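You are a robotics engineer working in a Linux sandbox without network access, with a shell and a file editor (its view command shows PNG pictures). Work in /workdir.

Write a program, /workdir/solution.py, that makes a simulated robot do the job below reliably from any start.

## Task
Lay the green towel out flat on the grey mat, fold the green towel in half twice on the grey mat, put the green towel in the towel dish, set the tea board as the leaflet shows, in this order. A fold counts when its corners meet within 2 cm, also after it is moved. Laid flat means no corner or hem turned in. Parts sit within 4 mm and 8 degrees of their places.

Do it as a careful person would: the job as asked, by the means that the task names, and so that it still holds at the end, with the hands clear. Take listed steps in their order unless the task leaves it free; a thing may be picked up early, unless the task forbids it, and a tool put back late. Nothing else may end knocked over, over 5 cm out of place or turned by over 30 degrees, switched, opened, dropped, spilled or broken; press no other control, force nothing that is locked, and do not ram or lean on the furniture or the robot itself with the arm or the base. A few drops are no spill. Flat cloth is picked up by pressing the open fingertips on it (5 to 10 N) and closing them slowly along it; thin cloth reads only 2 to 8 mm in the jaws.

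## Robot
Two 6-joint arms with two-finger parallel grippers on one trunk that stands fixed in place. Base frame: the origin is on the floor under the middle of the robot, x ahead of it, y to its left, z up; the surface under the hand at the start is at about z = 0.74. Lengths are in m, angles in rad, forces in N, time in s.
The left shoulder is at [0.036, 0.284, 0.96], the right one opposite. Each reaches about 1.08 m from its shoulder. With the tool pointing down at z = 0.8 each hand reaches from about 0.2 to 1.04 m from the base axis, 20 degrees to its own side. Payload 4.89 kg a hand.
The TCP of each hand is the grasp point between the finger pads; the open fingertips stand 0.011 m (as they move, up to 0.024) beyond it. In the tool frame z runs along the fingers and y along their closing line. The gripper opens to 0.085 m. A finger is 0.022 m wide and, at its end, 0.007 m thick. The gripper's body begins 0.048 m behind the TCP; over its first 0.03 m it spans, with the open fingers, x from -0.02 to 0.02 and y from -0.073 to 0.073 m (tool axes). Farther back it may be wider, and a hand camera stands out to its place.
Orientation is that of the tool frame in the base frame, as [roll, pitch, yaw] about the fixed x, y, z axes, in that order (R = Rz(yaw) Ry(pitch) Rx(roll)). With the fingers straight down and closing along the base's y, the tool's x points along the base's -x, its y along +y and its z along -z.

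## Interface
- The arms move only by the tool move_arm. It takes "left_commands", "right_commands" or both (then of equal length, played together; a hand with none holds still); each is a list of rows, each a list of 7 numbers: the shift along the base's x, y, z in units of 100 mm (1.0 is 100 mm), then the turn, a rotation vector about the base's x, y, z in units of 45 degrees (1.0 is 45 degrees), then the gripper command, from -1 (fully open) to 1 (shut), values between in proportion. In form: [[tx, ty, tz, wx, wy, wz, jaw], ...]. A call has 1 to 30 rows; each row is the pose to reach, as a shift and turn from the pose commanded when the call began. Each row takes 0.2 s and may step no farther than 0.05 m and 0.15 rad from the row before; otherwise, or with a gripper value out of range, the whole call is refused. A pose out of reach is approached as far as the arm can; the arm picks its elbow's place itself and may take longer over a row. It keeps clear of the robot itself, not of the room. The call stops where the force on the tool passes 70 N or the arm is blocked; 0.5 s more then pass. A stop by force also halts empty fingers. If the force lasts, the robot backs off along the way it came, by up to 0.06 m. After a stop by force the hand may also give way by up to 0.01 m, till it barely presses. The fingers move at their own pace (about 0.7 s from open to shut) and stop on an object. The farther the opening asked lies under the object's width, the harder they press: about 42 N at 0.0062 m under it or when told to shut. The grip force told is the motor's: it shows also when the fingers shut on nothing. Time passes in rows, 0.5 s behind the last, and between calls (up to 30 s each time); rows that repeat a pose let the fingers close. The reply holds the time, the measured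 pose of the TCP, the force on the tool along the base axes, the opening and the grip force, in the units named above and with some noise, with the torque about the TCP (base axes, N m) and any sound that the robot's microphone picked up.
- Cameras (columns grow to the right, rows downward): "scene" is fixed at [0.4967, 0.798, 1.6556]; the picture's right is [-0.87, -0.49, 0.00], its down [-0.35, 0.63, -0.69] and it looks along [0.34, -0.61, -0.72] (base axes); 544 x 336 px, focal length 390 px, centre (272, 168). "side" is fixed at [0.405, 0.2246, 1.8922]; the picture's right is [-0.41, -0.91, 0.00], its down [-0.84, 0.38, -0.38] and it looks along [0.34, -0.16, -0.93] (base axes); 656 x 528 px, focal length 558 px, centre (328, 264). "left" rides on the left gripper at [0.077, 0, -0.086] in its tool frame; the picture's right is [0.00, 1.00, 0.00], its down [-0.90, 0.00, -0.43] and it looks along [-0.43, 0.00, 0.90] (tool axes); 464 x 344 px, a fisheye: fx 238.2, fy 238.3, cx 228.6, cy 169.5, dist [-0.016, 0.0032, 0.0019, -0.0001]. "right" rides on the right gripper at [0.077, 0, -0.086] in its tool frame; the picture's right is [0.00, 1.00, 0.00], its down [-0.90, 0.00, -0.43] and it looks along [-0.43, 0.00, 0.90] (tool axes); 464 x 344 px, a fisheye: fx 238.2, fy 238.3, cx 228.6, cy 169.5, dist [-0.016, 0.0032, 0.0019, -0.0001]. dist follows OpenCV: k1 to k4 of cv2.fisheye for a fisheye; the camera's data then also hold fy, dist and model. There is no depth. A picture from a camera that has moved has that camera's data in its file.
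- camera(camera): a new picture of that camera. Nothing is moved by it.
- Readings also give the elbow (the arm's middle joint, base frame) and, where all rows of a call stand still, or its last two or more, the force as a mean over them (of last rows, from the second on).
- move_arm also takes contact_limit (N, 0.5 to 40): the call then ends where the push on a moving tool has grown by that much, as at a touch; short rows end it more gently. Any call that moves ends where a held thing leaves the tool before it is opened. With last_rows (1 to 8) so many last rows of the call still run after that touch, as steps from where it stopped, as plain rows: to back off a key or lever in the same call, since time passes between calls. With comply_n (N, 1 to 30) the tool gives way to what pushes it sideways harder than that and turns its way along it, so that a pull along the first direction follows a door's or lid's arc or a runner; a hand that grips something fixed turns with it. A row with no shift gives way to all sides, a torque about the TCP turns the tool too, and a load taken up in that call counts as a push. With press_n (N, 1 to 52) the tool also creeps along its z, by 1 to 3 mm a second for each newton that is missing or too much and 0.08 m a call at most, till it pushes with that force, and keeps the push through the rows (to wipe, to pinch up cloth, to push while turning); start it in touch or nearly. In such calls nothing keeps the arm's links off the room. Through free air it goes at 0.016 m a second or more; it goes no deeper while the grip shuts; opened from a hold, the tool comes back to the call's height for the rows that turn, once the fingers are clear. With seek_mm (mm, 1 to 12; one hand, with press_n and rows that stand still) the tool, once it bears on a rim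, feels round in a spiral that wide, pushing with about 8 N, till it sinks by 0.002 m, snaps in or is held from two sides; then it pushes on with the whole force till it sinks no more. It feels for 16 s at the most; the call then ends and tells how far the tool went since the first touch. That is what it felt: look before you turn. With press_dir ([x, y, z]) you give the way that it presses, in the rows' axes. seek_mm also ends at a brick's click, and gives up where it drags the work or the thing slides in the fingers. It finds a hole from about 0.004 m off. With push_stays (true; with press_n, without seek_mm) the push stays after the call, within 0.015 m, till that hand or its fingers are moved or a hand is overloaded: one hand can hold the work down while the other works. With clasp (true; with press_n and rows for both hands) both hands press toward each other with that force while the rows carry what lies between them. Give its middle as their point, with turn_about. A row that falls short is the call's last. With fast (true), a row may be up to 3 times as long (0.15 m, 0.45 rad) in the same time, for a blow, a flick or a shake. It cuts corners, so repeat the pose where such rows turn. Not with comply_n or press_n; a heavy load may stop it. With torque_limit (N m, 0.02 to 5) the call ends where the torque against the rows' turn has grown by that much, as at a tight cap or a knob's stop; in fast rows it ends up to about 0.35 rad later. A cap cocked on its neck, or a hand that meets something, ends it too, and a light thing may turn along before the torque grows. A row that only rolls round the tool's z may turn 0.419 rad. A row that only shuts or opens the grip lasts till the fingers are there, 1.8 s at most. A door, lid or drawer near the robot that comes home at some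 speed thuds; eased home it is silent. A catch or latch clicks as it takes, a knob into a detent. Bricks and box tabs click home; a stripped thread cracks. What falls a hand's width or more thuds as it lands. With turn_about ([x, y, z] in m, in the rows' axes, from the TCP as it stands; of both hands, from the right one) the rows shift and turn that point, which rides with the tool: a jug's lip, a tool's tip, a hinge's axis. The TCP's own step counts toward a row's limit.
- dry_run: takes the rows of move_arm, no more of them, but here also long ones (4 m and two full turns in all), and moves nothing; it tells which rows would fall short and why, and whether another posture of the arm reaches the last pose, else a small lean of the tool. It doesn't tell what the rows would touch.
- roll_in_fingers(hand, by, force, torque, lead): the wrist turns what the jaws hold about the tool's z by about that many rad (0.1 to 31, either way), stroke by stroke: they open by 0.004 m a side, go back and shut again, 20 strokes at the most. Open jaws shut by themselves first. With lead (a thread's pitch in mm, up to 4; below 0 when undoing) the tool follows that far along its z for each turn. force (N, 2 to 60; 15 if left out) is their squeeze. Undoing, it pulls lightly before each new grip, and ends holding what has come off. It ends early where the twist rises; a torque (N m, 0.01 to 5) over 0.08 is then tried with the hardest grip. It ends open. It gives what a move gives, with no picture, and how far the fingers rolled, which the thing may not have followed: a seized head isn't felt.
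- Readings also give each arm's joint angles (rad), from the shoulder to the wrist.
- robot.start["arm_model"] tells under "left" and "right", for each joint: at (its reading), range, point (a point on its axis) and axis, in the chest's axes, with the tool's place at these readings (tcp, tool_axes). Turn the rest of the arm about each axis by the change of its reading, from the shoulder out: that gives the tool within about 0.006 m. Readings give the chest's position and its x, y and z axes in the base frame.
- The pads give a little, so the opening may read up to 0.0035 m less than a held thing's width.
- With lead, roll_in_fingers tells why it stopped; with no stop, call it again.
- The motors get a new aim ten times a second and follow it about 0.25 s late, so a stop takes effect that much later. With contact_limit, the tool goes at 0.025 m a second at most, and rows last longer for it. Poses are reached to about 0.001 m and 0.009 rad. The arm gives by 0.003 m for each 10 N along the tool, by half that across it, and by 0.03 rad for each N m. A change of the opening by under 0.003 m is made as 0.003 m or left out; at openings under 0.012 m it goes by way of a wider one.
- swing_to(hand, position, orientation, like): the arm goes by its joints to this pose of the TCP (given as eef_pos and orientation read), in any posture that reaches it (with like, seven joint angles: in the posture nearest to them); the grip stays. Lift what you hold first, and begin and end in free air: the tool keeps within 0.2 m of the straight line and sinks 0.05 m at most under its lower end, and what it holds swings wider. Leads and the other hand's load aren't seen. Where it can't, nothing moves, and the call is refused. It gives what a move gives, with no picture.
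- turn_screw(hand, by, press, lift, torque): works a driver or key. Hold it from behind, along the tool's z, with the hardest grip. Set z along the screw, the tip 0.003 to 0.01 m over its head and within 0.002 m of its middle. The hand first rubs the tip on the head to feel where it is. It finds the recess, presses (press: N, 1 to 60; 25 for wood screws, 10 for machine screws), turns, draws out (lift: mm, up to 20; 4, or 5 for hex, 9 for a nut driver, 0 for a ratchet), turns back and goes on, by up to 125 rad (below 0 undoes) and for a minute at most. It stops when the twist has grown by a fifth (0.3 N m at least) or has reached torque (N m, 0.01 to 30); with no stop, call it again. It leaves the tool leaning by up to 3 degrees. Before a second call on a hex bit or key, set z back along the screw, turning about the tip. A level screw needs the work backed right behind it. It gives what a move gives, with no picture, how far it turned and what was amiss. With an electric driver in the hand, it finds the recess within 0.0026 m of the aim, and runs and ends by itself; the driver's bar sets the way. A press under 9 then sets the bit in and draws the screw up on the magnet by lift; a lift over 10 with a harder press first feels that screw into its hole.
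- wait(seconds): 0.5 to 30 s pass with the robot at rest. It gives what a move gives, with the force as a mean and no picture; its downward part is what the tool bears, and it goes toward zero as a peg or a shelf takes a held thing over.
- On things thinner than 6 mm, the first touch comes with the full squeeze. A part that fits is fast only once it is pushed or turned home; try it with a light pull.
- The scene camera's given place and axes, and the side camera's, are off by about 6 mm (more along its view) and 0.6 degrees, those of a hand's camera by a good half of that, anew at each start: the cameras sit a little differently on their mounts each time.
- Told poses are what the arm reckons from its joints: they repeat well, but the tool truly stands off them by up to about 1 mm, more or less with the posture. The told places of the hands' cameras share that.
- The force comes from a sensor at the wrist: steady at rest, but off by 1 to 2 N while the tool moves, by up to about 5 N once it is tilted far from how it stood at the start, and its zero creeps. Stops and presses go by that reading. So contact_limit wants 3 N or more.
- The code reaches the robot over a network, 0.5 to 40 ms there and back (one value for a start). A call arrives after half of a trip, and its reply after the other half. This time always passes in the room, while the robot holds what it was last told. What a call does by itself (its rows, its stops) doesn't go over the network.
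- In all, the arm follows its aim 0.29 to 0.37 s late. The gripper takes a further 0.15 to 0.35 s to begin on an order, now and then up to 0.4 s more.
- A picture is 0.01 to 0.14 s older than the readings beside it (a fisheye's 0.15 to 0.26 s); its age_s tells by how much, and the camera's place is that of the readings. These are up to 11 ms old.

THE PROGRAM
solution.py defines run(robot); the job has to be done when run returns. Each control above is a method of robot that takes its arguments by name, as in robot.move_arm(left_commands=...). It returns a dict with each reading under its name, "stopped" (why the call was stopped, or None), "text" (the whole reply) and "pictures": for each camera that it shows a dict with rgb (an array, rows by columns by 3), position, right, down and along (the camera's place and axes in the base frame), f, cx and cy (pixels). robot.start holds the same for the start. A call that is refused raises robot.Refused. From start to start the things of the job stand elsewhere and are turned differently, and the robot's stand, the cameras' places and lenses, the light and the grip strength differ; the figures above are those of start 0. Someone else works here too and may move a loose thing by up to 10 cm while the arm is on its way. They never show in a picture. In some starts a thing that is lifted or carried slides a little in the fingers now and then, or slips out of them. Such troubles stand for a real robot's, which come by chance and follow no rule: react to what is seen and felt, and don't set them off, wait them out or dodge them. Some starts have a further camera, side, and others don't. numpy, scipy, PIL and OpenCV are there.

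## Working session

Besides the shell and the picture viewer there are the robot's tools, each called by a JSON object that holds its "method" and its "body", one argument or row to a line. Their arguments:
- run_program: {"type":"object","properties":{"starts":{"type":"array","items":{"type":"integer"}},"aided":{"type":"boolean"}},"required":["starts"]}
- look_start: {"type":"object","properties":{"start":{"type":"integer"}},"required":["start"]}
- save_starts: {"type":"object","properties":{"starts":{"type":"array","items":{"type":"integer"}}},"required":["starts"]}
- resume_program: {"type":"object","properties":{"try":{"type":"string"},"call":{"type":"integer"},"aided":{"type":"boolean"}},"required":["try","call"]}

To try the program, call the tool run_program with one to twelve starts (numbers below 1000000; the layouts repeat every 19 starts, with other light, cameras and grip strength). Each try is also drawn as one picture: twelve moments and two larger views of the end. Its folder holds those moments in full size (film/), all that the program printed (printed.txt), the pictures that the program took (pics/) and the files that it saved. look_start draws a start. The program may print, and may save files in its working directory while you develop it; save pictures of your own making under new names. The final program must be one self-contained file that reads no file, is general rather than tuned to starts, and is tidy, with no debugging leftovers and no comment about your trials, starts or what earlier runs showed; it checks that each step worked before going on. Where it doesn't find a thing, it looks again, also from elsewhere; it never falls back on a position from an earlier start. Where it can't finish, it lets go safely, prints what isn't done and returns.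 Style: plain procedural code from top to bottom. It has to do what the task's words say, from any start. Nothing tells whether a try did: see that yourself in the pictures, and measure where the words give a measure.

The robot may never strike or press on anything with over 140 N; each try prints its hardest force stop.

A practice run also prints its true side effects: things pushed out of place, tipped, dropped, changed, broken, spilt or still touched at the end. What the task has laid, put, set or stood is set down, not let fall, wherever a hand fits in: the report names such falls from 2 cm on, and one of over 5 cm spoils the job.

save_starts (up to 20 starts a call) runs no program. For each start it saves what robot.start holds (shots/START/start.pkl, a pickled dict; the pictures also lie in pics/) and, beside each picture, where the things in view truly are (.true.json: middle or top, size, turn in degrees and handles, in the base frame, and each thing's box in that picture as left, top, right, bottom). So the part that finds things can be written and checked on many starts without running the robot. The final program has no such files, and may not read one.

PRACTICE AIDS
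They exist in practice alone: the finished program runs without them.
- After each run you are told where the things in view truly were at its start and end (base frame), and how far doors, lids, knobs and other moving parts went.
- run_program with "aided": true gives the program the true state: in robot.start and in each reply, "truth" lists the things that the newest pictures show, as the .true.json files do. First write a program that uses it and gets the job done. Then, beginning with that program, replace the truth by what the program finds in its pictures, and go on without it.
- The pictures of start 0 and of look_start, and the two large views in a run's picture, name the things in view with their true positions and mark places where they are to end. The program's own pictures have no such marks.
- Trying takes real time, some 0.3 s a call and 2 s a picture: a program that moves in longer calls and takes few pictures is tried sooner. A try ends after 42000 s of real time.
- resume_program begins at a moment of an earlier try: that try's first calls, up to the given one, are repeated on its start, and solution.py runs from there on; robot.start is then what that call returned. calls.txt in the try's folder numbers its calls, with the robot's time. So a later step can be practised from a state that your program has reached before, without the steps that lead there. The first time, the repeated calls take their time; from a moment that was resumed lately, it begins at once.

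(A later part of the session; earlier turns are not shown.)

```bash
cd /workdir && echo 'def splay(*a): return 0.01' >> dev/stub.py && cat dev/fake.py | head -70 | cut -c1-200; time python3 dev/fake.py 0 1 6 7 8 9 12 16 17 2>&1 | tail -30 | cut -c1-220
```

```text
"""Kinematic stand-in for the robot: runs solution.py offline to catch errors in paths."""
import sys, pickle, json, glob, os, numpy as np
from scipy.spatial.transform import Rotation as Rot
def segd(a,b,c,d):
    t=np.linspace(0,1,9)[:,None]; return np.linalg.norm((a+(b-a)*t)[:,None]-(c+(d-c)*t)[None],axis=-1).min()
class Fake:
    class Refused(Exception): pass
    def __init__(s, i, g, t0=None):
        s.start = pickle.load(open(f'/workdir/shots/{i}/start.pkl','rb')); s.g=g
        th={}
        for f in glob.glob(f'/workdir/shots/{i}/pics/*.true.json'):
            for t in json.load(open(f))['things']: th[(t['name'],str(t.get('centre',t.get('top'))))]=t
        s.start['truth']=list(th.values()); s.now=dict(s.start); s.held=None; s.gap=(9,); s.spare={'left':(9,),'right':(9,)}; s.n=0
    def caps(s,h,p,R):
        k=s.g['links'](h,p,R); b=np.array([.06,.42 if h=='left' else -.42,.96]); m=k['end']+k['across']*.134
        s.spare[h]=min(s.spare[h],(round(k['spare'],3),s.n))
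        o=k['across']*.138
        return [(b+o,k['elbow']+o,.06),(k['elbow']+o,k['elbow'],.06),(k['elbow'],k['end'],.05),(k['end'],m,.05),(m,k['wrist'],.05),(k['wrist'],p-.06*R[:,2],.045),(p-.06*R[:,2],p,.012),(p-.055*R[:,2]-.
    def move_arm(s, **k):
        n=dict(s.now); s.n+=1; P={}
        N=len(k.get('left_commands') or k.get('right_commands'))
        for h in ('left','right'):
            rows=k.get(h+'_commands'); p0=np.array(n[h+'_eef_pos']); R0=Rot.from_euler('xyz',n[h+'_orientation'])
            P[h]=[(p0,R0.as_matrix())]*N
            if rows:
                a=np.array([[0]*7]+rows,float); f=3 if k.get('fast') else 1
                assert len(rows)<=30 and np.linalg.norm(np.diff(a[:,:3],axis=0),axis=1).max()<=0.5*f
                P[h]=[(p0+r[:3]*.1,(Rot.from_rotvec(r[3:6]*np.pi/4)*R0).as_matrix()) for r in a[1:]]
                n[h+'_eef_pos']=P[h][-1][0].round(4).tolist()
                n[h+'_orientation']=Rot.from_matrix(P[h][-1][1]).as_euler('xyz').tolist()
                n[h+'_gripper_width']=max(0.0015,(1-a[-1,6])*.0425); n['time_s']=s.now['time_s']+.2*len(rows)+.5
                if a[-1,6]>.9 and s.now[h+'_gripper_width']>0.01: s.held=h
        for l,r in zip(P['left'],P['right']):
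            A,B=s.caps('left',*l),s.caps('right',*r)
            s.gap=min(s.gap,min((round(segd(a[0],a[1],b[0],b[1])-a[2]-b[2]+0.02*(i>=5 and j>=3),3),s.n,i,j) for i,a in enumerate(A) for j,b in enumerate(B)))
        if s.gap[0]<0.03 and s.gap[1]==s.n:
            import traceback; key=tuple(f.name for f in traceback.extract_stack()[3:-2])[:3]
            if key not in s.__dict__.setdefault('told',set()): s.told.add(key); print('   gap',float(s.gap[0]),s.gap[1:],key,np.round(l[0],3),np.round(r[0],3))
        if s.gap[0]<0.03: s.gap=(9,)
        if s.held:
            p=np.array(n[s.held+'_eef_pos'])
            for t in n['truth']:
                if t['name']=='green towel': t['own_corners']=(np.array([[0,0,-(.41 if p[2]>1.35 else .16)],[.05,0,-.15],[0,.05,-.1],[0,0,0]])+p).tolist()
        s.now=n; return n
    def camera(s, camera): return s.now
    def wait(s, seconds): return s.now
if __name__=='__main__':
    os.makedirs('/tmp/fake',exist_ok=True); os.chdir('/tmp/fake')
    for i in map(int,sys.argv[1:]):
        if os.path.exists('log.txt'): os.remove('log.txt')
        g={}; exec(compile(open('/workdir/solution.py').read(),'solution.py','exec'),g); r=Fake(i,g); g['_fake']=r
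        if os.path.exists('/workdir/dev/stub.py'): exec(open('/workdir/dev/stub.py').read(),g)
        try: g['run'](r); print(i,'ok',round(r.now['time_s']),'gap',[float(x) for x in r.gap],'spare',{h:[float(x) for x in v] for h,v in r.spare.items()})
        except Exception as e:
            import traceback; print(i,repr(e),[f.line[:70] for f in traceback.extract_tb(e.__traceback__)[1:4]]); print(open('log.txt').read().split('\n')[-2][:300])
('the towel is not where it was laid',) ['return job(*args)', 'carry(corners)', 'corners = folded(outline(shot("left", "dish"), dish, TOP + 0']
RESULT {'l': 0.003}
put_towel_away, attempt 1: the towel is not where it was laid
The towel lies folded in its dish and the tea board is set.
7 ok 738 gap [0.05, 159.0, 0.0, 4.0] spare {'left': [0.005, 188.0], 'right': [0.001, 12.0]}
('the towel is not where it was laid',) ['return job(*args)', 'carry(corners)', 'corners = folded(outline(shot("left", "dish"), dish, TOP + 0']
RESULT {'l': 0.003}
put_towel_away, attempt 1: the towel is not where it was laid
The towel lies folded in its dish and the tea board is set.
8 ok 737 gap [0.03, 44.0, 5.0, 3.0] spare {'left': [0.01, 185.0], 'right': [0.017, 11.0]}
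('the towel is not where it was laid',) ['return job(*args)', 'carry(corners)', 'corners = folded(outline(shot("left", "dish"), dish, TOP + 0']
RESULT {'l': 0.003}
put_towel_away, attempt 1: the towel is not where it was laid
The towel lies folded in its dish and the tea board is set.
9 ok 737 gap [0.052, 159.0, 0.0, 4.0] spare {'left': [0.006, 188.0], 'right': [0.005, 23.0]}
('the towel is not where it was laid',) ['return job(*args)', 'carry(corners)', 'corners = folded(outline(shot("left", "dish"), dish, TOP + 0']
RESULT {'l': 0.003}
put_towel_away, attempt 1: the towel is not where it was laid
The towel lies folded in its dish and the tea board is set.
12 ok 738 gap [0.05, 159.0, 0.0, 4.0] spare {'left': [0.006, 188.0], 'right': [0.003, 12.0]}
('the towel is not where it was laid',) ['return job(*args)', 'carry(corners)', 'corners = folded(outline(shot("left", "dish"), dish, TOP + 0']
RESULT {'l': 0.003}
put_towel_away, attempt 1: the towel is not where it was laid
The towel lies folded in its dish and the tea board is set.
16 ok 737 gap [0.041, 44.0, 5.0, 3.0] spare {'left': [0.009, 185.0], 'right': [0.007, 11.0]}
('the towel is not where it was laid',) ['return job(*args)', 'carry(corners)', 'corners = folded(outline(shot("left", "dish"), dish, TOP + 0']
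RESULT {'l': 0.003}
put_towel_away, attempt 1: the towel is not where it was laid
The towel lies folded in its dish and the tea board is set.
17 ok 737 gap [0.052, 159.0, 0.0, 4.0] spare {'left': [0.006, 188.0], 'right': [0.006, 11.0]}
real	1m1.010s
user	1m0.956s
sys	0m0.139s
```

{"method": "run_program", "body": {
  "starts": [114,115,116,117,118,119,120,122,126,128,130,131],
  "aided": true
}}

```text
start 114: the program ran to its end; ended at 2411 s after 1232 calls; force stops 0; side effects: none; picture: runs/079_start114/film.png
truly, at the start (base frame, m): green towel middle [0.973, -0.197, 0.758], its own corners [[0.983, -0.15, 0.741], [1.054, -0.248, 0.766], [0.984, -0.303, 0.741], [0.864, -0.089, 0.741]], 32% lying open; grey mat top [0.81, 0.37, 0.741], turned -90.0 degrees; towel dish top [0.885, 0.027, 0.744], turned -90.0 degrees; tea board middle [0.643, 0.024, 0.75], turned 92.0 degrees; clay teapot middle [0.761, -0.162, 0.766], turned -94.0 degrees; tea strainer middle [0.717, -0.288, 0.759], turned -172.0 degrees; teapot lid middle [0.779, -0.257, 0.756], turned -94.0 degrees; tasting cup middle [0.653, -0.111, 0.757], turned 88.0 degrees; tasting cup middle [0.642, -0.184, 0.757], turned -84.0 degrees; tasting cup middle [0.64, -0.259, 0.757], turned -64.0 degrees; leaflet middle [0.57, -0.446, 0.873], turned 0.0 degrees; brown sugar jar middle [0.605, -0.605, 0.807], turned 0.0 degrees
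truly, at the end (base frame, m): green towel middle [0.698, 0.256, 0.746], its own corners [[0.617, 0.32, 0.749], [0.619, 0.332, 0.742], [0.625, 0.341, 0.742], [0.663, 0.345, 0.742]], 28% lying open; grey mat top [0.81, 0.37, 0.741], turned -90.0 degrees; towel dish top [0.885, 0.026, 0.744], turned -90.0 degrees; tea board middle [0.643, 0.024, 0.75], turned 92.0 degrees; clay teapot middle [0.761, -0.162, 0.766], turned -94.0 degrees; tea strainer middle [0.717, -0.288, 0.759], turned -172.0 degrees; teapot lid middle [0.779, -0.257, 0.756], turned -94.0 degrees; tasting cup middle [0.653, -0.111, 0.757], turned 88.0 degrees; tasting cup middle [0.642, -0.184, 0.757], turned -84.0 degrees; tasting cup middle [0.64, -0.259, 0.757], turned -64.0 degrees; towel dish middle [0.885, 0.026, 0.75], turned -90.0 degrees; leaflet middle [0.57, -0.446, 0.873], turned 0.0 degrees
put_towel_away, attempt 1: the loose corners of the folded towel do not meet
put_towel_away, attempt 2: the loose corners of the folded towel do not meet
put_towel_away, attempt 3: the towel does not lie flat on the mat
put_towel_away, attempt 4: the towel fell
put_towel_away, attempt 5: the corners of the folded towel do not meet
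put_towel_away, attempt 6: the towel does not lie flat on the mat
put_towel_away, attempt 7: the towel did not come down spread out
put_towel_away, attempt 8: the loose corners of the folded towel do not meet
Stopped: put_towel_away failed 8 times
Not done: laying out, folding and putting away the towel; setting the tea board

start 115: the program ran to its end; ended at 666 s after 332 calls; force stops 0; side effects: none; picture: runs/079_start115/film.png
truly, at the start (base frame, m): green towel middle [0.935, -0.209, 0.76], its own corners [[0.973, -0.142, 0.741], [1.008, -0.274, 0.741], [0.902, -0.201, 0.791], [0.902, -0.085, 0.741]], 28% lying open; grey mat top [0.81, 0.37, 0.741], turned -90.0 degrees; towel dish top [0.885, 0.027, 0.744], turned -90.0 degrees; tea board middle [0.672, 0.113, 0.751], turned 94.0 degrees; clay teapot middle [0.734, -0.101, 0.766], turned -88.0 degrees; tea strainer middle [0.711, -0.262, 0.759], turned -79.0 degrees; teapot lid middle [0.781, -0.259, 0.756], turned -95.0 degrees; tasting cup middle [0.64, -0.066, 0.757], turned 58.0 degrees; tasting cup middle [0.653, -0.192, 0.757], turned -93.0 degrees; tasting cup middle [0.624, -0.267, 0.757], turned 140.0 degrees; leaflet middle [0.57, -0.447, 0.873], turned 0.0 degrees; brown sugar jar middle [0.605, -0.605, 0.807], turned 0.0 degrees; towel dish middle [0.885, 0.027, 0.75], turned -90.0 degrees; syrup stand middle [0.77, -0.65, 0.764], turned 0.0 degrees
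truly, at the end (base frame, m): green towel middle [0.896, 0.031, 0.753], its own corners [[0.833, 0.115, 0.745], [0.829, 0.103, 0.752], [0.829, 0.109, 0.747], [0.828, 0.108, 0.746]], 23% lying open; grey mat top [0.81, 0.37, 0.741], turned -90.0 degrees; towel dish top [0.885, 0.027, 0.744], turned -90.0 degrees; tea board middle [0.672, 0.113, 0.751], turned 94.0 degrees; clay teapot middle [0.636, 0.109, 0.783], turned 94.0 degrees; tea strainer middle [0.636, 0.108, 0.798], turned -76.0 degrees; teapot lid middle [0.636, 0.108, 0.827], turned -95.0 degrees; tasting cup middle [0.71, 0.177, 0.774], turned 58.0 degrees; tasting cup middle [0.714, 0.115, 0.774], turned 178.0 degrees; tasting cup middle [0.718, 0.055, 0.773], turned 139.0 degrees; towel dish middle [0.885, 0.027, 0.75], turned -90.0 degrees; leaflet middle [1.151, -0.079, 0.873], turned -85.0 degrees
The towel lies folded in its dish and the tea board is set.

start 116: the program ran to its end; ended at 697 s after 347 calls; force stops 0; side effects: none; picture: runs/079_start116/film.png
truly, at the start (base frame, m): green towel middle [0.919, -0.218, 0.76], its own corners [[0.963, -0.148, 0.741], [0.989, -0.276, 0.741], [0.889, -0.207, 0.781], [0.885, -0.114, 0.741]], 26% lying open; grey mat top [0.81, 0.37, 0.741], turned -90.0 degrees; towel dish top [0.885, 0.027, 0.744], turned -90.0 degrees; tea board middle [0.671, 0.03, 0.75], turned -100.0 degrees; clay teapot middle [0.712, -0.158, 0.766], turned -95.0 degrees; tea strainer middle [0.71, -0.261, 0.759], turned -91.0 degrees; teapot lid middle [0.784, -0.267, 0.756], turned -69.0 degrees; tasting cup middle [0.636, -0.12, 0.757], turned -82.0 degrees; tasting cup middle [0.63, -0.193, 0.757], turned 175.0 degrees; tasting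 cup middle [0.616, -0.28, 0.757], turned -101.0 degrees; leaflet middle [0.57, -0.447, 0.873], turned 0.0 degrees; brown sugar jar middle [0.605, -0.605, 0.807], turned 0.0 degrees; pump collar middle [0.495, -0.63, 0.755], turned 0.0 degrees; towel dish middle [0.885, 0.027, 0.75], turned -90.0 degrees
truly, at the end (base frame, m): green towel middle [0.894, 0.031, 0.749], its own corners [[0.833, 0.12, 0.745], [0.829, 0.105, 0.75], [0.828, 0.115, 0.748], [0.828, 0.117, 0.746]], 25% lying open; grey mat top [0.81, 0.37, 0.741], turned -90.0 degrees; towel dish top [0.885, 0.027, 0.744], turned -90.0 degrees; tea board middle [0.671, 0.03, 0.75], turned -100.0 degrees; clay teapot middle [0.705, 0.023, 0.782], turned -100.0 degrees; tea strainer middle [0.705, 0.023, 0.797], turned -92.0 degrees; teapot lid middle [0.704, 0.023, 0.826], turned -69.0 degrees; tasting cup middle [0.638, 0.097, 0.773], turned -80.0 degrees; tasting cup middle [0.629, 0.036, 0.773], turned 175.0 degrees; tasting cup middle [0.618, -0.026, 0.773], turned -86.0 degrees; towel dish middle [0.885, 0.027, 0.75], turned -90.0 degrees; leaflet middle [1.15, -0.012, 0.873], turned -86.0 degrees
set_part, attempt 1: the lid has been moved
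The towel lies folded in its dish and the tea board is set.

start 117: the program ran to its end; ended at 923 s after 463 calls; force stops 0; side effects: none; picture: runs/079_start117/film.png
truly, at the start (base frame, m): green towel middle [0.945, -0.203, 0.764], its own corners [[0.981, -0.145, 0.762], [1.006, -0.266, 0.741], [0.917, -0.206, 0.796], [0.934, -0.113, 0.741]], 25% lying open; grey mat top [0.81, 0.37, 0.741], turned -90.0 degrees; towel dish top [0.885, 0.027, 0.744], turned -90.0 degrees; tea board middle [0.668, 0.039, 0.75], turned -86.0 degrees; clay teapot middle [0.71, -0.15, 0.766], turned -102.0 degrees; tea strainer middle [0.72, -0.275, 0.759], turned 125.0 degrees; teapot lid middle [0.804, -0.28, 0.756], turned -96.0 degrees; tasting cup middle [0.625, -0.101, 0.757], turned -92.0 degrees; tasting cup middle [0.619, -0.171, 0.757], turned -87.0 degrees; tasting cup middle [0.635, -0.269, 0.757], turned -79.0 degrees; leaflet middle [0.57, -0.447, 0.873], turned 0.0 degrees; brown sugar jar middle [0.605, -0.605, 0.807], turned 0.0 degrees; towel dish middle [0.885, 0.027, 0.75], turned -90.0 degrees; pump collar middle [0.495, -0.63, 0.755], turned 0.0 degrees
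truly, at the end (base frame, m): green towel middle [0.889, 0.019, 0.749], its own corners [[0.819, 0.1, 0.752], [0.816, 0.073, 0.746], [0.811, 0.102, 0.745], [0.813, 0.099, 0.753]], 27% lying open; grey mat top [0.81, 0.37, 0.741], turned -90.0 degrees; towel dish top [0.885, 0.026, 0.744], turned -90.0 degrees; tea board middle [0.668, 0.039, 0.75], turned -86.0 degrees; clay teapot middle [0.704, 0.041, 0.782], turned -87.0 degrees; tea strainer middle [0.704, 0.042, 0.797], turned 126.0 degrees; teapot lid middle [0.704, 0.041, 0.826], turned -97.0 degrees; tasting cup middle [0.623, 0.099, 0.773], turned -92.0 degrees; tasting cup middle [0.627, 0.037, 0.773], turned -88.0 degrees; tasting cup middle [0.632, -0.025, 0.773], turned -65.0 degrees; towel dish middle [0.885, 0.026, 0.75], turned -90.0 degrees; leaflet middle [1.149, -0.102, 0.873], turned -88.0 degrees
put_towel_away, attempt 1: the towel does not lie flat on the mat
The towel lies folded in its dish and the tea board is set.

start 118: the program ran to its end; ended at 1983 s after 1000 calls; force stops 0; side effects: none; picture: runs/079_start118/film.png
truly, at the start (base frame, m): green towel middle [0.939, -0.208, 0.761], its own corners [[0.978, -0.146, 0.741], [1.016, -0.274, 0.741], [0.872, -0.194, 0.767], [0.874, -0.117, 0.741]], 26% lying open; grey mat top [0.81, 0.37, 0.741], turned -90.0 degrees; towel dish top [0.885, 0.027, 0.744], turned -90.0 degrees; tea board middle [0.676, 0.118, 0.751], turned -179.0 degrees; clay teapot middle [0.705, -0.164, 0.766], turned -89.0 degrees; tea strainer middle [0.696, -0.267, 0.759], turned -53.0 degrees; teapot lid middle [0.778, -0.276, 0.756], turned -174.0 degrees; tasting cup middle [0.666, -0.066, 0.757], turned -114.0 degrees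; tasting cup middle [0.618, -0.192, 0.757], turned -73.0 degrees; tasting cup middle [0.617, -0.295, 0.757], turned -126.0 degrees; leaflet middle [0.57, -0.447, 0.873], turned 0.0 degrees; brown sugar jar middle [0.605, -0.605, 0.807], turned 0.0 degrees; towel dish middle [0.885, 0.027, 0.75], turned -90.0 degrees
truly, at the end (base frame, m): green towel middle [0.891, 0.029, 0.752], its own corners [[0.822, 0.103, 0.745], [0.817, 0.1, 0.745], [0.819, 0.108, 0.749], [0.821, 0.101, 0.757]], 25% lying open; grey mat top [0.81, 0.37, 0.741], turned -90.0 degrees; towel dish top [0.885, 0.026, 0.744], turned -90.0 degrees; tea board middle [0.676, 0.116, 0.751], turned -180.0 degrees; clay teapot middle [0.677, 0.079, 0.782], turned -177.0 degrees; tea strainer middle [0.678, 0.08, 0.798], turned -49.0 degrees; teapot lid middle [0.678, 0.08, 0.826], turned -163.0 degrees; tasting cup middle [0.739, 0.157, 0.774], turned -114.0 degrees; tasting cup middle [0.676, 0.158, 0.774], turned -58.0 degrees; tasting cup middle [0.614, 0.157, 0.774], turned -75.0 degrees; towel dish middle [0.885, 0.026, 0.75], turned -90.0 degrees
put_towel_away, attempt 1: the towel does not lie inside the dish
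put_towel_away, attempt 2: the loose corners of the folded towel do not meet
put_towel_away, attempt 3: the towel does not lie inside the dish
set_part, attempt 1: the lid has been moved
set_part, attempt 2: the lid did not go into its place
The towel lies folded in its dish and the tea board is set.

start 119: the program ran to its end; ended at 724 s after 375 calls; force stops 0; side effects: none; picture: runs/079_start119/film.png
truly, at the start (base frame, m): green towel middle [0.935, -0.214, 0.759], its own corners [[0.974, -0.144, 0.741], [0.998, -0.277, 0.741], [0.902, -0.192, 0.776], [0.895, -0.11, 0.741]], 26% lying open; grey mat top [0.81, 0.37, 0.741], turned -90.0 degrees; towel dish top [0.885, 0.027, 0.744], turned -90.0 degrees; tea board middle [0.676, 0.031, 0.75], turned -82.0 degrees; clay teapot middle [0.726, -0.144, 0.766], turned 94.0 degrees; tea strainer middle [0.732, -0.299, 0.759], turned 3.0 degrees; teapot lid middle [0.779, -0.237, 0.756], turned -95.0 degrees; tasting cup middle [0.651, -0.119, 0.757], turned -86.0 degrees; tasting cup middle [0.622, -0.186, 0.757], turned -79.0 degrees; tasting cup middle [0.648, -0.269, 0.757], turned -10.0 degrees; leaflet middle [0.57, -0.447, 0.873], turned 0.0 degrees; brown sugar jar middle [0.605, -0.605, 0.807], turned 0.0 degrees; towel dish middle [0.885, 0.027, 0.75], turned -90.0 degrees; syrup stand middle [0.77, -0.65, 0.764], turned 0.0 degrees
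truly, at the end (base frame, m): green towel middle [0.893, 0.031, 0.748], its own corners [[0.836, 0.12, 0.745], [0.831, 0.106, 0.752], [0.831, 0.116, 0.751], [0.831, 0.12, 0.747]], 26% lying open; grey mat top [0.81, 0.37, 0.741], turned -90.0 degrees; towel dish top [0.885, 0.027, 0.744], turned -90.0 degrees; tea board middle [0.676, 0.031, 0.75], turned -82.0 degrees; clay teapot middle [0.71, 0.036, 0.782], turned -84.0 degrees; tea strainer middle [0.71, 0.038, 0.797], turned 1.0 degrees; teapot lid middle [0.709, 0.037, 0.826], turned -95.0 degrees; tasting cup middle [0.626, 0.086, 0.773], turned -89.0 degrees; tasting cup middle [0.634, 0.025, 0.773], turned -34.0 degrees; tasting cup middle [0.643, -0.036, 0.773], turned 12.0 degrees; towel dish middle [0.885, 0.027, 0.75], turned -90.0 degrees; leaflet middle [1.17, -0.025, 0.873], turned -88.0 degrees
set_part, attempt 1: the teapot does not sit in its place
set_part, attempt 1: the cup has been moved
The towel lies folded in its dish and the tea board is set.

start 120: the program ran to its end; ended at 682 s after 334 calls; force stops 0; side effects: none; picture: runs/079_start120/film.png
truly, at the start (base frame, m): green towel middle [0.919, -0.318, 0.76], its own corners [[0.963, -0.248, 0.741], [0.989, -0.376, 0.741], [0.888, -0.307, 0.781], [0.885, -0.214, 0.741]], 26% lying open; grey mat top [0.81, 0.27, 0.741], turned -90.0 degrees; towel dish top [0.885, -0.073, 0.744], turned -90.0 degrees; tea board middle [0.666, -0.048, 0.75], turned -106.0 degrees; clay teapot middle [0.742, -0.266, 0.766], turned -26.0 degrees; tea strainer middle [0.716, -0.382, 0.759], turned -162.0 degrees; teapot lid middle [0.785, -0.356, 0.756], turned -94.0 degrees; tasting cup middle [0.634, -0.205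, 0.757], turned -9.0 degrees; tasting cup middle [0.625, -0.331, 0.757], turned -89.0 degrees; tasting cup middle [0.627, -0.394, 0.757], turned -4.0 degrees; leaflet middle [0.57, -0.547, 0.873], turned 0.0 degrees; brown sugar jar middle [0.605, -0.705, 0.807], turned 0.0 degrees
truly, at the end (base frame, m): green towel middle [0.894, -0.073, 0.749], its own corners [[0.825, 0.011, 0.748], [0.821, 0.009, 0.745], [0.823, 0.001, 0.745], [0.829, 0.003, 0.745]], 26% lying open; grey mat top [0.81, 0.27, 0.741], turned -90.0 degrees; towel dish top [0.885, -0.073, 0.744], turned -90.0 degrees; tea board middle [0.666, -0.048, 0.75], turned -106.0 degrees; clay teapot middle [0.7, -0.059, 0.782], turned -107.0 degrees; tea strainer middle [0.7, -0.059, 0.797], turned -165.0 degrees; teapot lid middle [0.699, -0.06, 0.826], turned -94.0 degrees; tasting cup middle [0.642, 0.022, 0.773], turned -9.0 degrees; tasting cup middle [0.624, -0.036, 0.773], turned -86.0 degrees; tasting cup middle [0.607, -0.096, 0.773], turned 11.0 degrees; towel dish middle [0.885, -0.073, 0.75], turned -90.0 degrees; leaflet middle [1.158, -0.095, 0.873], turned -103.0 degrees
The towel lies folded in its dish and the tea board is set.

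start 122: the program ran to its end; ended at 647 s after 331 calls; force stops 0; side effects: none; picture: runs/079_start122/film.png
truly, at the start (base frame, m): green towel middle [0.936, -0.315, 0.76], its own corners [[0.974, -0.25, 0.741], [1.013, -0.382, 0.741], [0.925, -0.318, 0.785], [0.909, -0.203, 0.742]], 25% lying open; grey mat top [0.81, 0.27, 0.741], turned -90.0 degrees; towel dish top [0.885, -0.073, 0.744], turned -90.0 degrees; tea board middle [0.652, -0.04, 0.75], turned 97.0 degrees; clay teapot middle [0.702, -0.227, 0.766], turned -98.0 degrees; tea strainer middle [0.684, -0.373, 0.759], turned -75.0 degrees; teapot lid middle [0.79, -0.361, 0.756], turned -102.0 degrees; tasting cup middle [0.613, -0.197, 0.757], turned 180.0 degrees; tasting cup middle [0.611, -0.284, 0.757], turned 61.0 degrees; tasting cup middle [0.617, -0.378, 0.757], turned -81.0 degrees; leaflet middle [0.57, -0.546, 0.873], turned 0.0 degrees
truly, at the end (base frame, m): green towel middle [0.893, -0.073, 0.749], its own corners [[0.825, 0.004, 0.753], [0.82, 0.003, 0.751], [0.823, 0.008, 0.75], [0.831, 0.008, 0.749]], 26% lying open; grey mat top [0.81, 0.27, 0.741], turned -90.0 degrees; towel dish top [0.885, -0.073, 0.744], turned -90.0 degrees; tea board middle [0.652, -0.04, 0.75], turned 98.0 degrees; clay teapot middle [0.616, -0.043, 0.782], turned 98.0 degrees; tea strainer middle [0.617, -0.042, 0.797], turned -76.0 degrees; teapot lid middle [0.617, -0.042, 0.826], turned -101.0 degrees; tasting cup middle [0.686, 0.027, 0.773], turned 179.0 degrees; tasting cup middle [0.693, -0.034, 0.773], turned 61.0 degrees; tasting cup middle [0.702, -0.096, 0.773], turned -80.0 degrees; towel dish middle [0.885, -0.073, 0.75], turned -90.0 degrees
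The towel lies folded in its dish and the tea board is set.

start 126: the program ran to its end; ended at 694 s after 359 calls; force stops 0; side effects: none; picture: runs/079_start126/film.png
truly, at the start (base frame, m): green towel middle [0.932, -0.106, 0.761], its own corners [[0.981, -0.043, 0.741], [1.011, -0.173, 0.743], [0.91, -0.126, 0.792], [0.903, 0.003, 0.742]], 30% lying open; grey mat top [0.81, 0.47, 0.741], turned -90.0 degrees; towel dish top [0.885, 0.127, 0.744], turned -90.0 degrees; tea board middle [0.666, 0.113, 0.75], turned -93.0 degrees; clay teapot middle [0.733, -0.051, 0.766], turned -96.0 degrees; tea strainer middle [0.716, -0.174, 0.759], turned 15.0 degrees; teapot lid middle [0.794, -0.188, 0.756], turned -88.0 degrees; tasting cup middle [0.625, -0.02, 0.757], turned 85.0 degrees; tasting cup middle [0.649, -0.096, 0.757], turned -89.0 degrees; tasting cup middle [0.629, -0.174, 0.757], turned -87.0 degrees; leaflet middle [0.57, -0.347, 0.873], turned 0.0 degrees; brown sugar jar middle [0.605, -0.505, 0.807], turned 0.0 degrees; syrup stand middle [0.77, -0.55, 0.764], turned 0.0 degrees; honey jar middle [0.935, -0.505, 0.807], turned 0.0 degrees; pump collar middle [0.495, -0.53, 0.755], turned 0.0 degrees
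truly, at the end (base frame, m): green towel middle [0.895, 0.121, 0.748], its own corners [[0.822, 0.2, 0.748], [0.826, 0.198, 0.75], [0.827, 0.202, 0.746], [0.822, 0.199, 0.747]], 25% lying open; grey mat top [0.81, 0.47, 0.741], turned -90.0 degrees; towel dish top [0.885, 0.124, 0.744], turned -91.0 degrees; tea board middle [0.666, 0.113, 0.75], turned -93.0 degrees; clay teapot middle [0.701, 0.108, 0.782], turned -94.0 degrees; tea strainer middle [0.7, 0.11, 0.797], turned 15.0 degrees; teapot lid middle [0.699, 0.11, 0.826], turned -88.0 degrees; tasting cup middle [0.627, 0.177, 0.773], turned 84.0 degrees; tasting cup middle [0.624, 0.115, 0.773], turned -81.0 degrees; tasting cup middle [0.62, 0.053, 0.773], turned -83.0 degrees; towel dish middle [0.885, 0.124, 0.75], turned -91.0 degrees
set_part, attempt 1: the teapot has been moved
The towel lies folded in its dish and the tea board is set.

start 128: the program ran to its end; ended at 2457 s after 1254 calls; force stops 0; side effects: none; picture: runs/079_start128/film.png
truly, at the start (base frame, m): green towel middle [0.929, -0.216, 0.761], its own corners [[0.987, -0.157, 0.741], [1.016, -0.286, 0.741], [0.912, -0.205, 0.788], [0.885, -0.114, 0.741]], 26% lying open; grey mat top [0.81, 0.37, 0.741], turned -90.0 degrees; towel dish top [0.885, 0.027, 0.744], turned -90.0 degrees; tea board middle [0.675, 0.047, 0.75], turned -90.0 degrees; clay teapot middle [0.729, -0.132, 0.766], turned -97.0 degrees; tea strainer middle [0.72, -0.251, 0.759], turned 19.0 degrees; teapot lid middle [0.786, -0.284, 0.756], turned -87.0 degrees; tasting cup middle [0.613, -0.095, 0.757], turned 24.0 degrees; tasting cup middle [0.618, -0.188, 0.757], turned -99.0 degrees; tasting cup middle [0.624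, -0.257, 0.757], turned -91.0 degrees; leaflet middle [0.57, -0.447, 0.873], turned 0.0 degrees; towel dish middle [0.885, 0.027, 0.75], turned -90.0 degrees; brown sugar jar middle [0.605, -0.605, 0.807], turned 0.0 degrees
truly, at the end (base frame, m): green towel middle [0.701, 0.255, 0.747], its own corners [[0.627, 0.322, 0.755], [0.628, 0.326, 0.755], [0.629, 0.342, 0.745], [0.637, 0.322, 0.742]], 26% lying open; grey mat top [0.81, 0.37, 0.741], turned -90.0 degrees; towel dish top [0.885, 0.025, 0.744], turned -90.0 degrees; tea board middle [0.675, 0.047, 0.75], turned -90.0 degrees; clay teapot middle [0.729, -0.132, 0.766], turned -97.0 degrees; tea strainer middle [0.72, -0.251, 0.759], turned 19.0 degrees; teapot lid middle [0.786, -0.284, 0.756], turned -87.0 degrees; tasting cup middle [0.613, -0.095, 0.757], turned 24.0 degrees; tasting cup middle [0.618, -0.188, 0.757], turned -99.0 degrees; tasting cup middle [0.624, -0.257, 0.757], turned -91.0 degrees; towel dish middle [0.885, 0.025, 0.75], turned -90.0 degrees; leaflet middle [0.57, -0.447, 0.873], turned 0.0 degrees
put_towel_away, attempt 1: the loose corners of the folded towel do not meet
put_towel_away, attempt 2: the towel did not come down spread out
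put_towel_away, attempt 3: the loose corners of the folded towel do not meet
put_towel_away, attempt 4: the corners of the folded towel do not meet
put_towel_away, attempt 5: both free corners were pinched at once
put_towel_away, attempt 6: no corner of the hanging towel could be caught
put_towel_away, attempt 7: the loose corners of the folded towel do not meet
put_towel_away, attempt 8: the loose corners of the folded towel do not meet
Stopped: put_towel_away failed 8 times
Not done: laying out, folding and putting away the towel; setting the tea board

start 130: the program ran to its end; ended at 1049 s after 524 calls; force stops 0; side effects: none; picture: runs/079_start130/film.png
truly, at the start (base frame, m): green towel middle [0.944, -0.289, 0.76], its own corners [[0.99, -0.205, 0.741], [1.004, -0.342, 0.744], [0.908, -0.291, 0.789], [0.9, -0.187, 0.741]], 29% lying open; grey mat top [0.81, 0.32, 0.741], turned -90.0 degrees; towel dish top [0.885, -0.023, 0.744], turned -90.0 degrees; tea board middle [0.688, 0.002, 0.75], turned -93.0 degrees; clay teapot middle [0.716, -0.183, 0.766], turned -94.0 degrees; tea strainer middle [0.699, -0.32, 0.759], turned -74.0 degrees; teapot lid middle [0.81, -0.329, 0.756], turned -80.0 degrees; tasting cup middle [0.637, -0.153, 0.757], turned -106.0 degrees; tasting cup middle [0.618, -0.231, 0.757], turned 135.0 degrees; tasting cup middle [0.626, -0.334, 0.757], turned -95.0 degrees; leaflet middle [0.57, -0.497, 0.873], turned 0.0 degrees; brown sugar jar middle [0.605, -0.655, 0.807], turned 0.0 degrees
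truly, at the end (base frame, m): green towel middle [0.89, -0.021, 0.748], its own corners [[0.819, 0.054, 0.755], [0.816, 0.057, 0.748], [0.816, 0.055, 0.746], [0.826, 0.06, 0.746]], 26% lying open; grey mat top [0.81, 0.32, 0.741], turned -90.0 degrees; towel dish top [0.885, -0.023, 0.744], turned -90.0 degrees; tea board middle [0.637, -0.012, 0.75], turned -93.0 degrees; clay teapot middle [0.673, -0.014, 0.782], turned -93.0 degrees; tea strainer middle [0.673, -0.012, 0.797], turned -69.0 degrees; teapot lid middle [0.672, -0.013, 0.826], turned -80.0 degrees; tasting cup middle [0.598, 0.052, 0.773], turned -106.0 degrees; tasting cup middle [0.595, -0.01, 0.773], turned 135.0 degrees; tasting cup middle [0.591, -0.071, 0.773], turned -72.0 degrees; towel dish middle [0.885, -0.023, 0.75], turned -90.0 degrees; leaflet middle [1.162, -0.103, 0.873], turned -80.0 degrees
put_towel_away, attempt 1: the towel does not lie inside the dish
The towel lies folded in its dish and the tea board is set.

start 131: the program ran to its end; ended at 1044 s after 522 calls; force stops 0; side effects: none; picture: runs/079_start131/film.png
truly, at the start (base frame, m): green towel middle [0.95, -0.163, 0.761], its own corners [[0.982, -0.097, 0.741], [1.016, -0.218, 0.741], [0.928, -0.16, 0.787], [0.908, -0.069, 0.741]], 25% lying open; grey mat top [0.81, 0.42, 0.741], turned -90.0 degrees; towel dish top [0.885, 0.077, 0.744], turned -90.0 degrees; tea board middle [0.666, 0.088, 0.75], turned 103.0 degrees; clay teapot middle [0.715, -0.099, 0.766], turned -86.0 degrees; tea strainer middle [0.709, -0.228, 0.759], turned -94.0 degrees; teapot lid middle [0.779, -0.194, 0.756], turned -94.0 degrees; tasting cup middle [0.625, -0.068, 0.757], turned -83.0 degrees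; tasting cup middle [0.637, -0.159, 0.757], turned -106.0 degrees; tasting cup middle [0.576, -0.243, 0.757], turned 130.0 degrees; leaflet middle [0.57, -0.397, 0.873], turned 0.0 degrees; towel dish middle [0.885, 0.077, 0.75], turned -90.0 degrees; brown sugar jar middle [0.605, -0.555, 0.807], turned 0.0 degrees
truly, at the end (base frame, m): green towel middle [0.893, 0.086, 0.751], its own corners [[0.823, 0.169, 0.747], [0.823, 0.167, 0.746], [0.827, 0.161, 0.746], [0.834, 0.17, 0.745]], 26% lying open; grey mat top [0.81, 0.42, 0.741], turned -90.0 degrees; towel dish top [0.886, 0.075, 0.744], turned -90.0 degrees; tea board middle [0.666, 0.088, 0.75], turned 103.0 degrees; clay teapot middle [0.632, 0.081, 0.782], turned 102.0 degrees; tea strainer middle [0.633, 0.08, 0.797], turned -98.0 degrees; teapot lid middle [0.634, 0.08, 0.826], turned -94.0 degrees; tasting cup middle [0.694, 0.157, 0.773], turned -83.0 degrees; tasting cup middle [0.708, 0.097, 0.773], turned 134.0 degrees; tasting cup middle [0.722, 0.036, 0.773], turned 3.0 degrees; towel dish middle [0.886, 0.075, 0.75], turned -90.0 degrees
put_towel_away, attempt 1: the corners of the folded towel do not meet
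set_part, attempt 1: the cup has been moved
The towel lies folded in its dish and the tea board is set.
```

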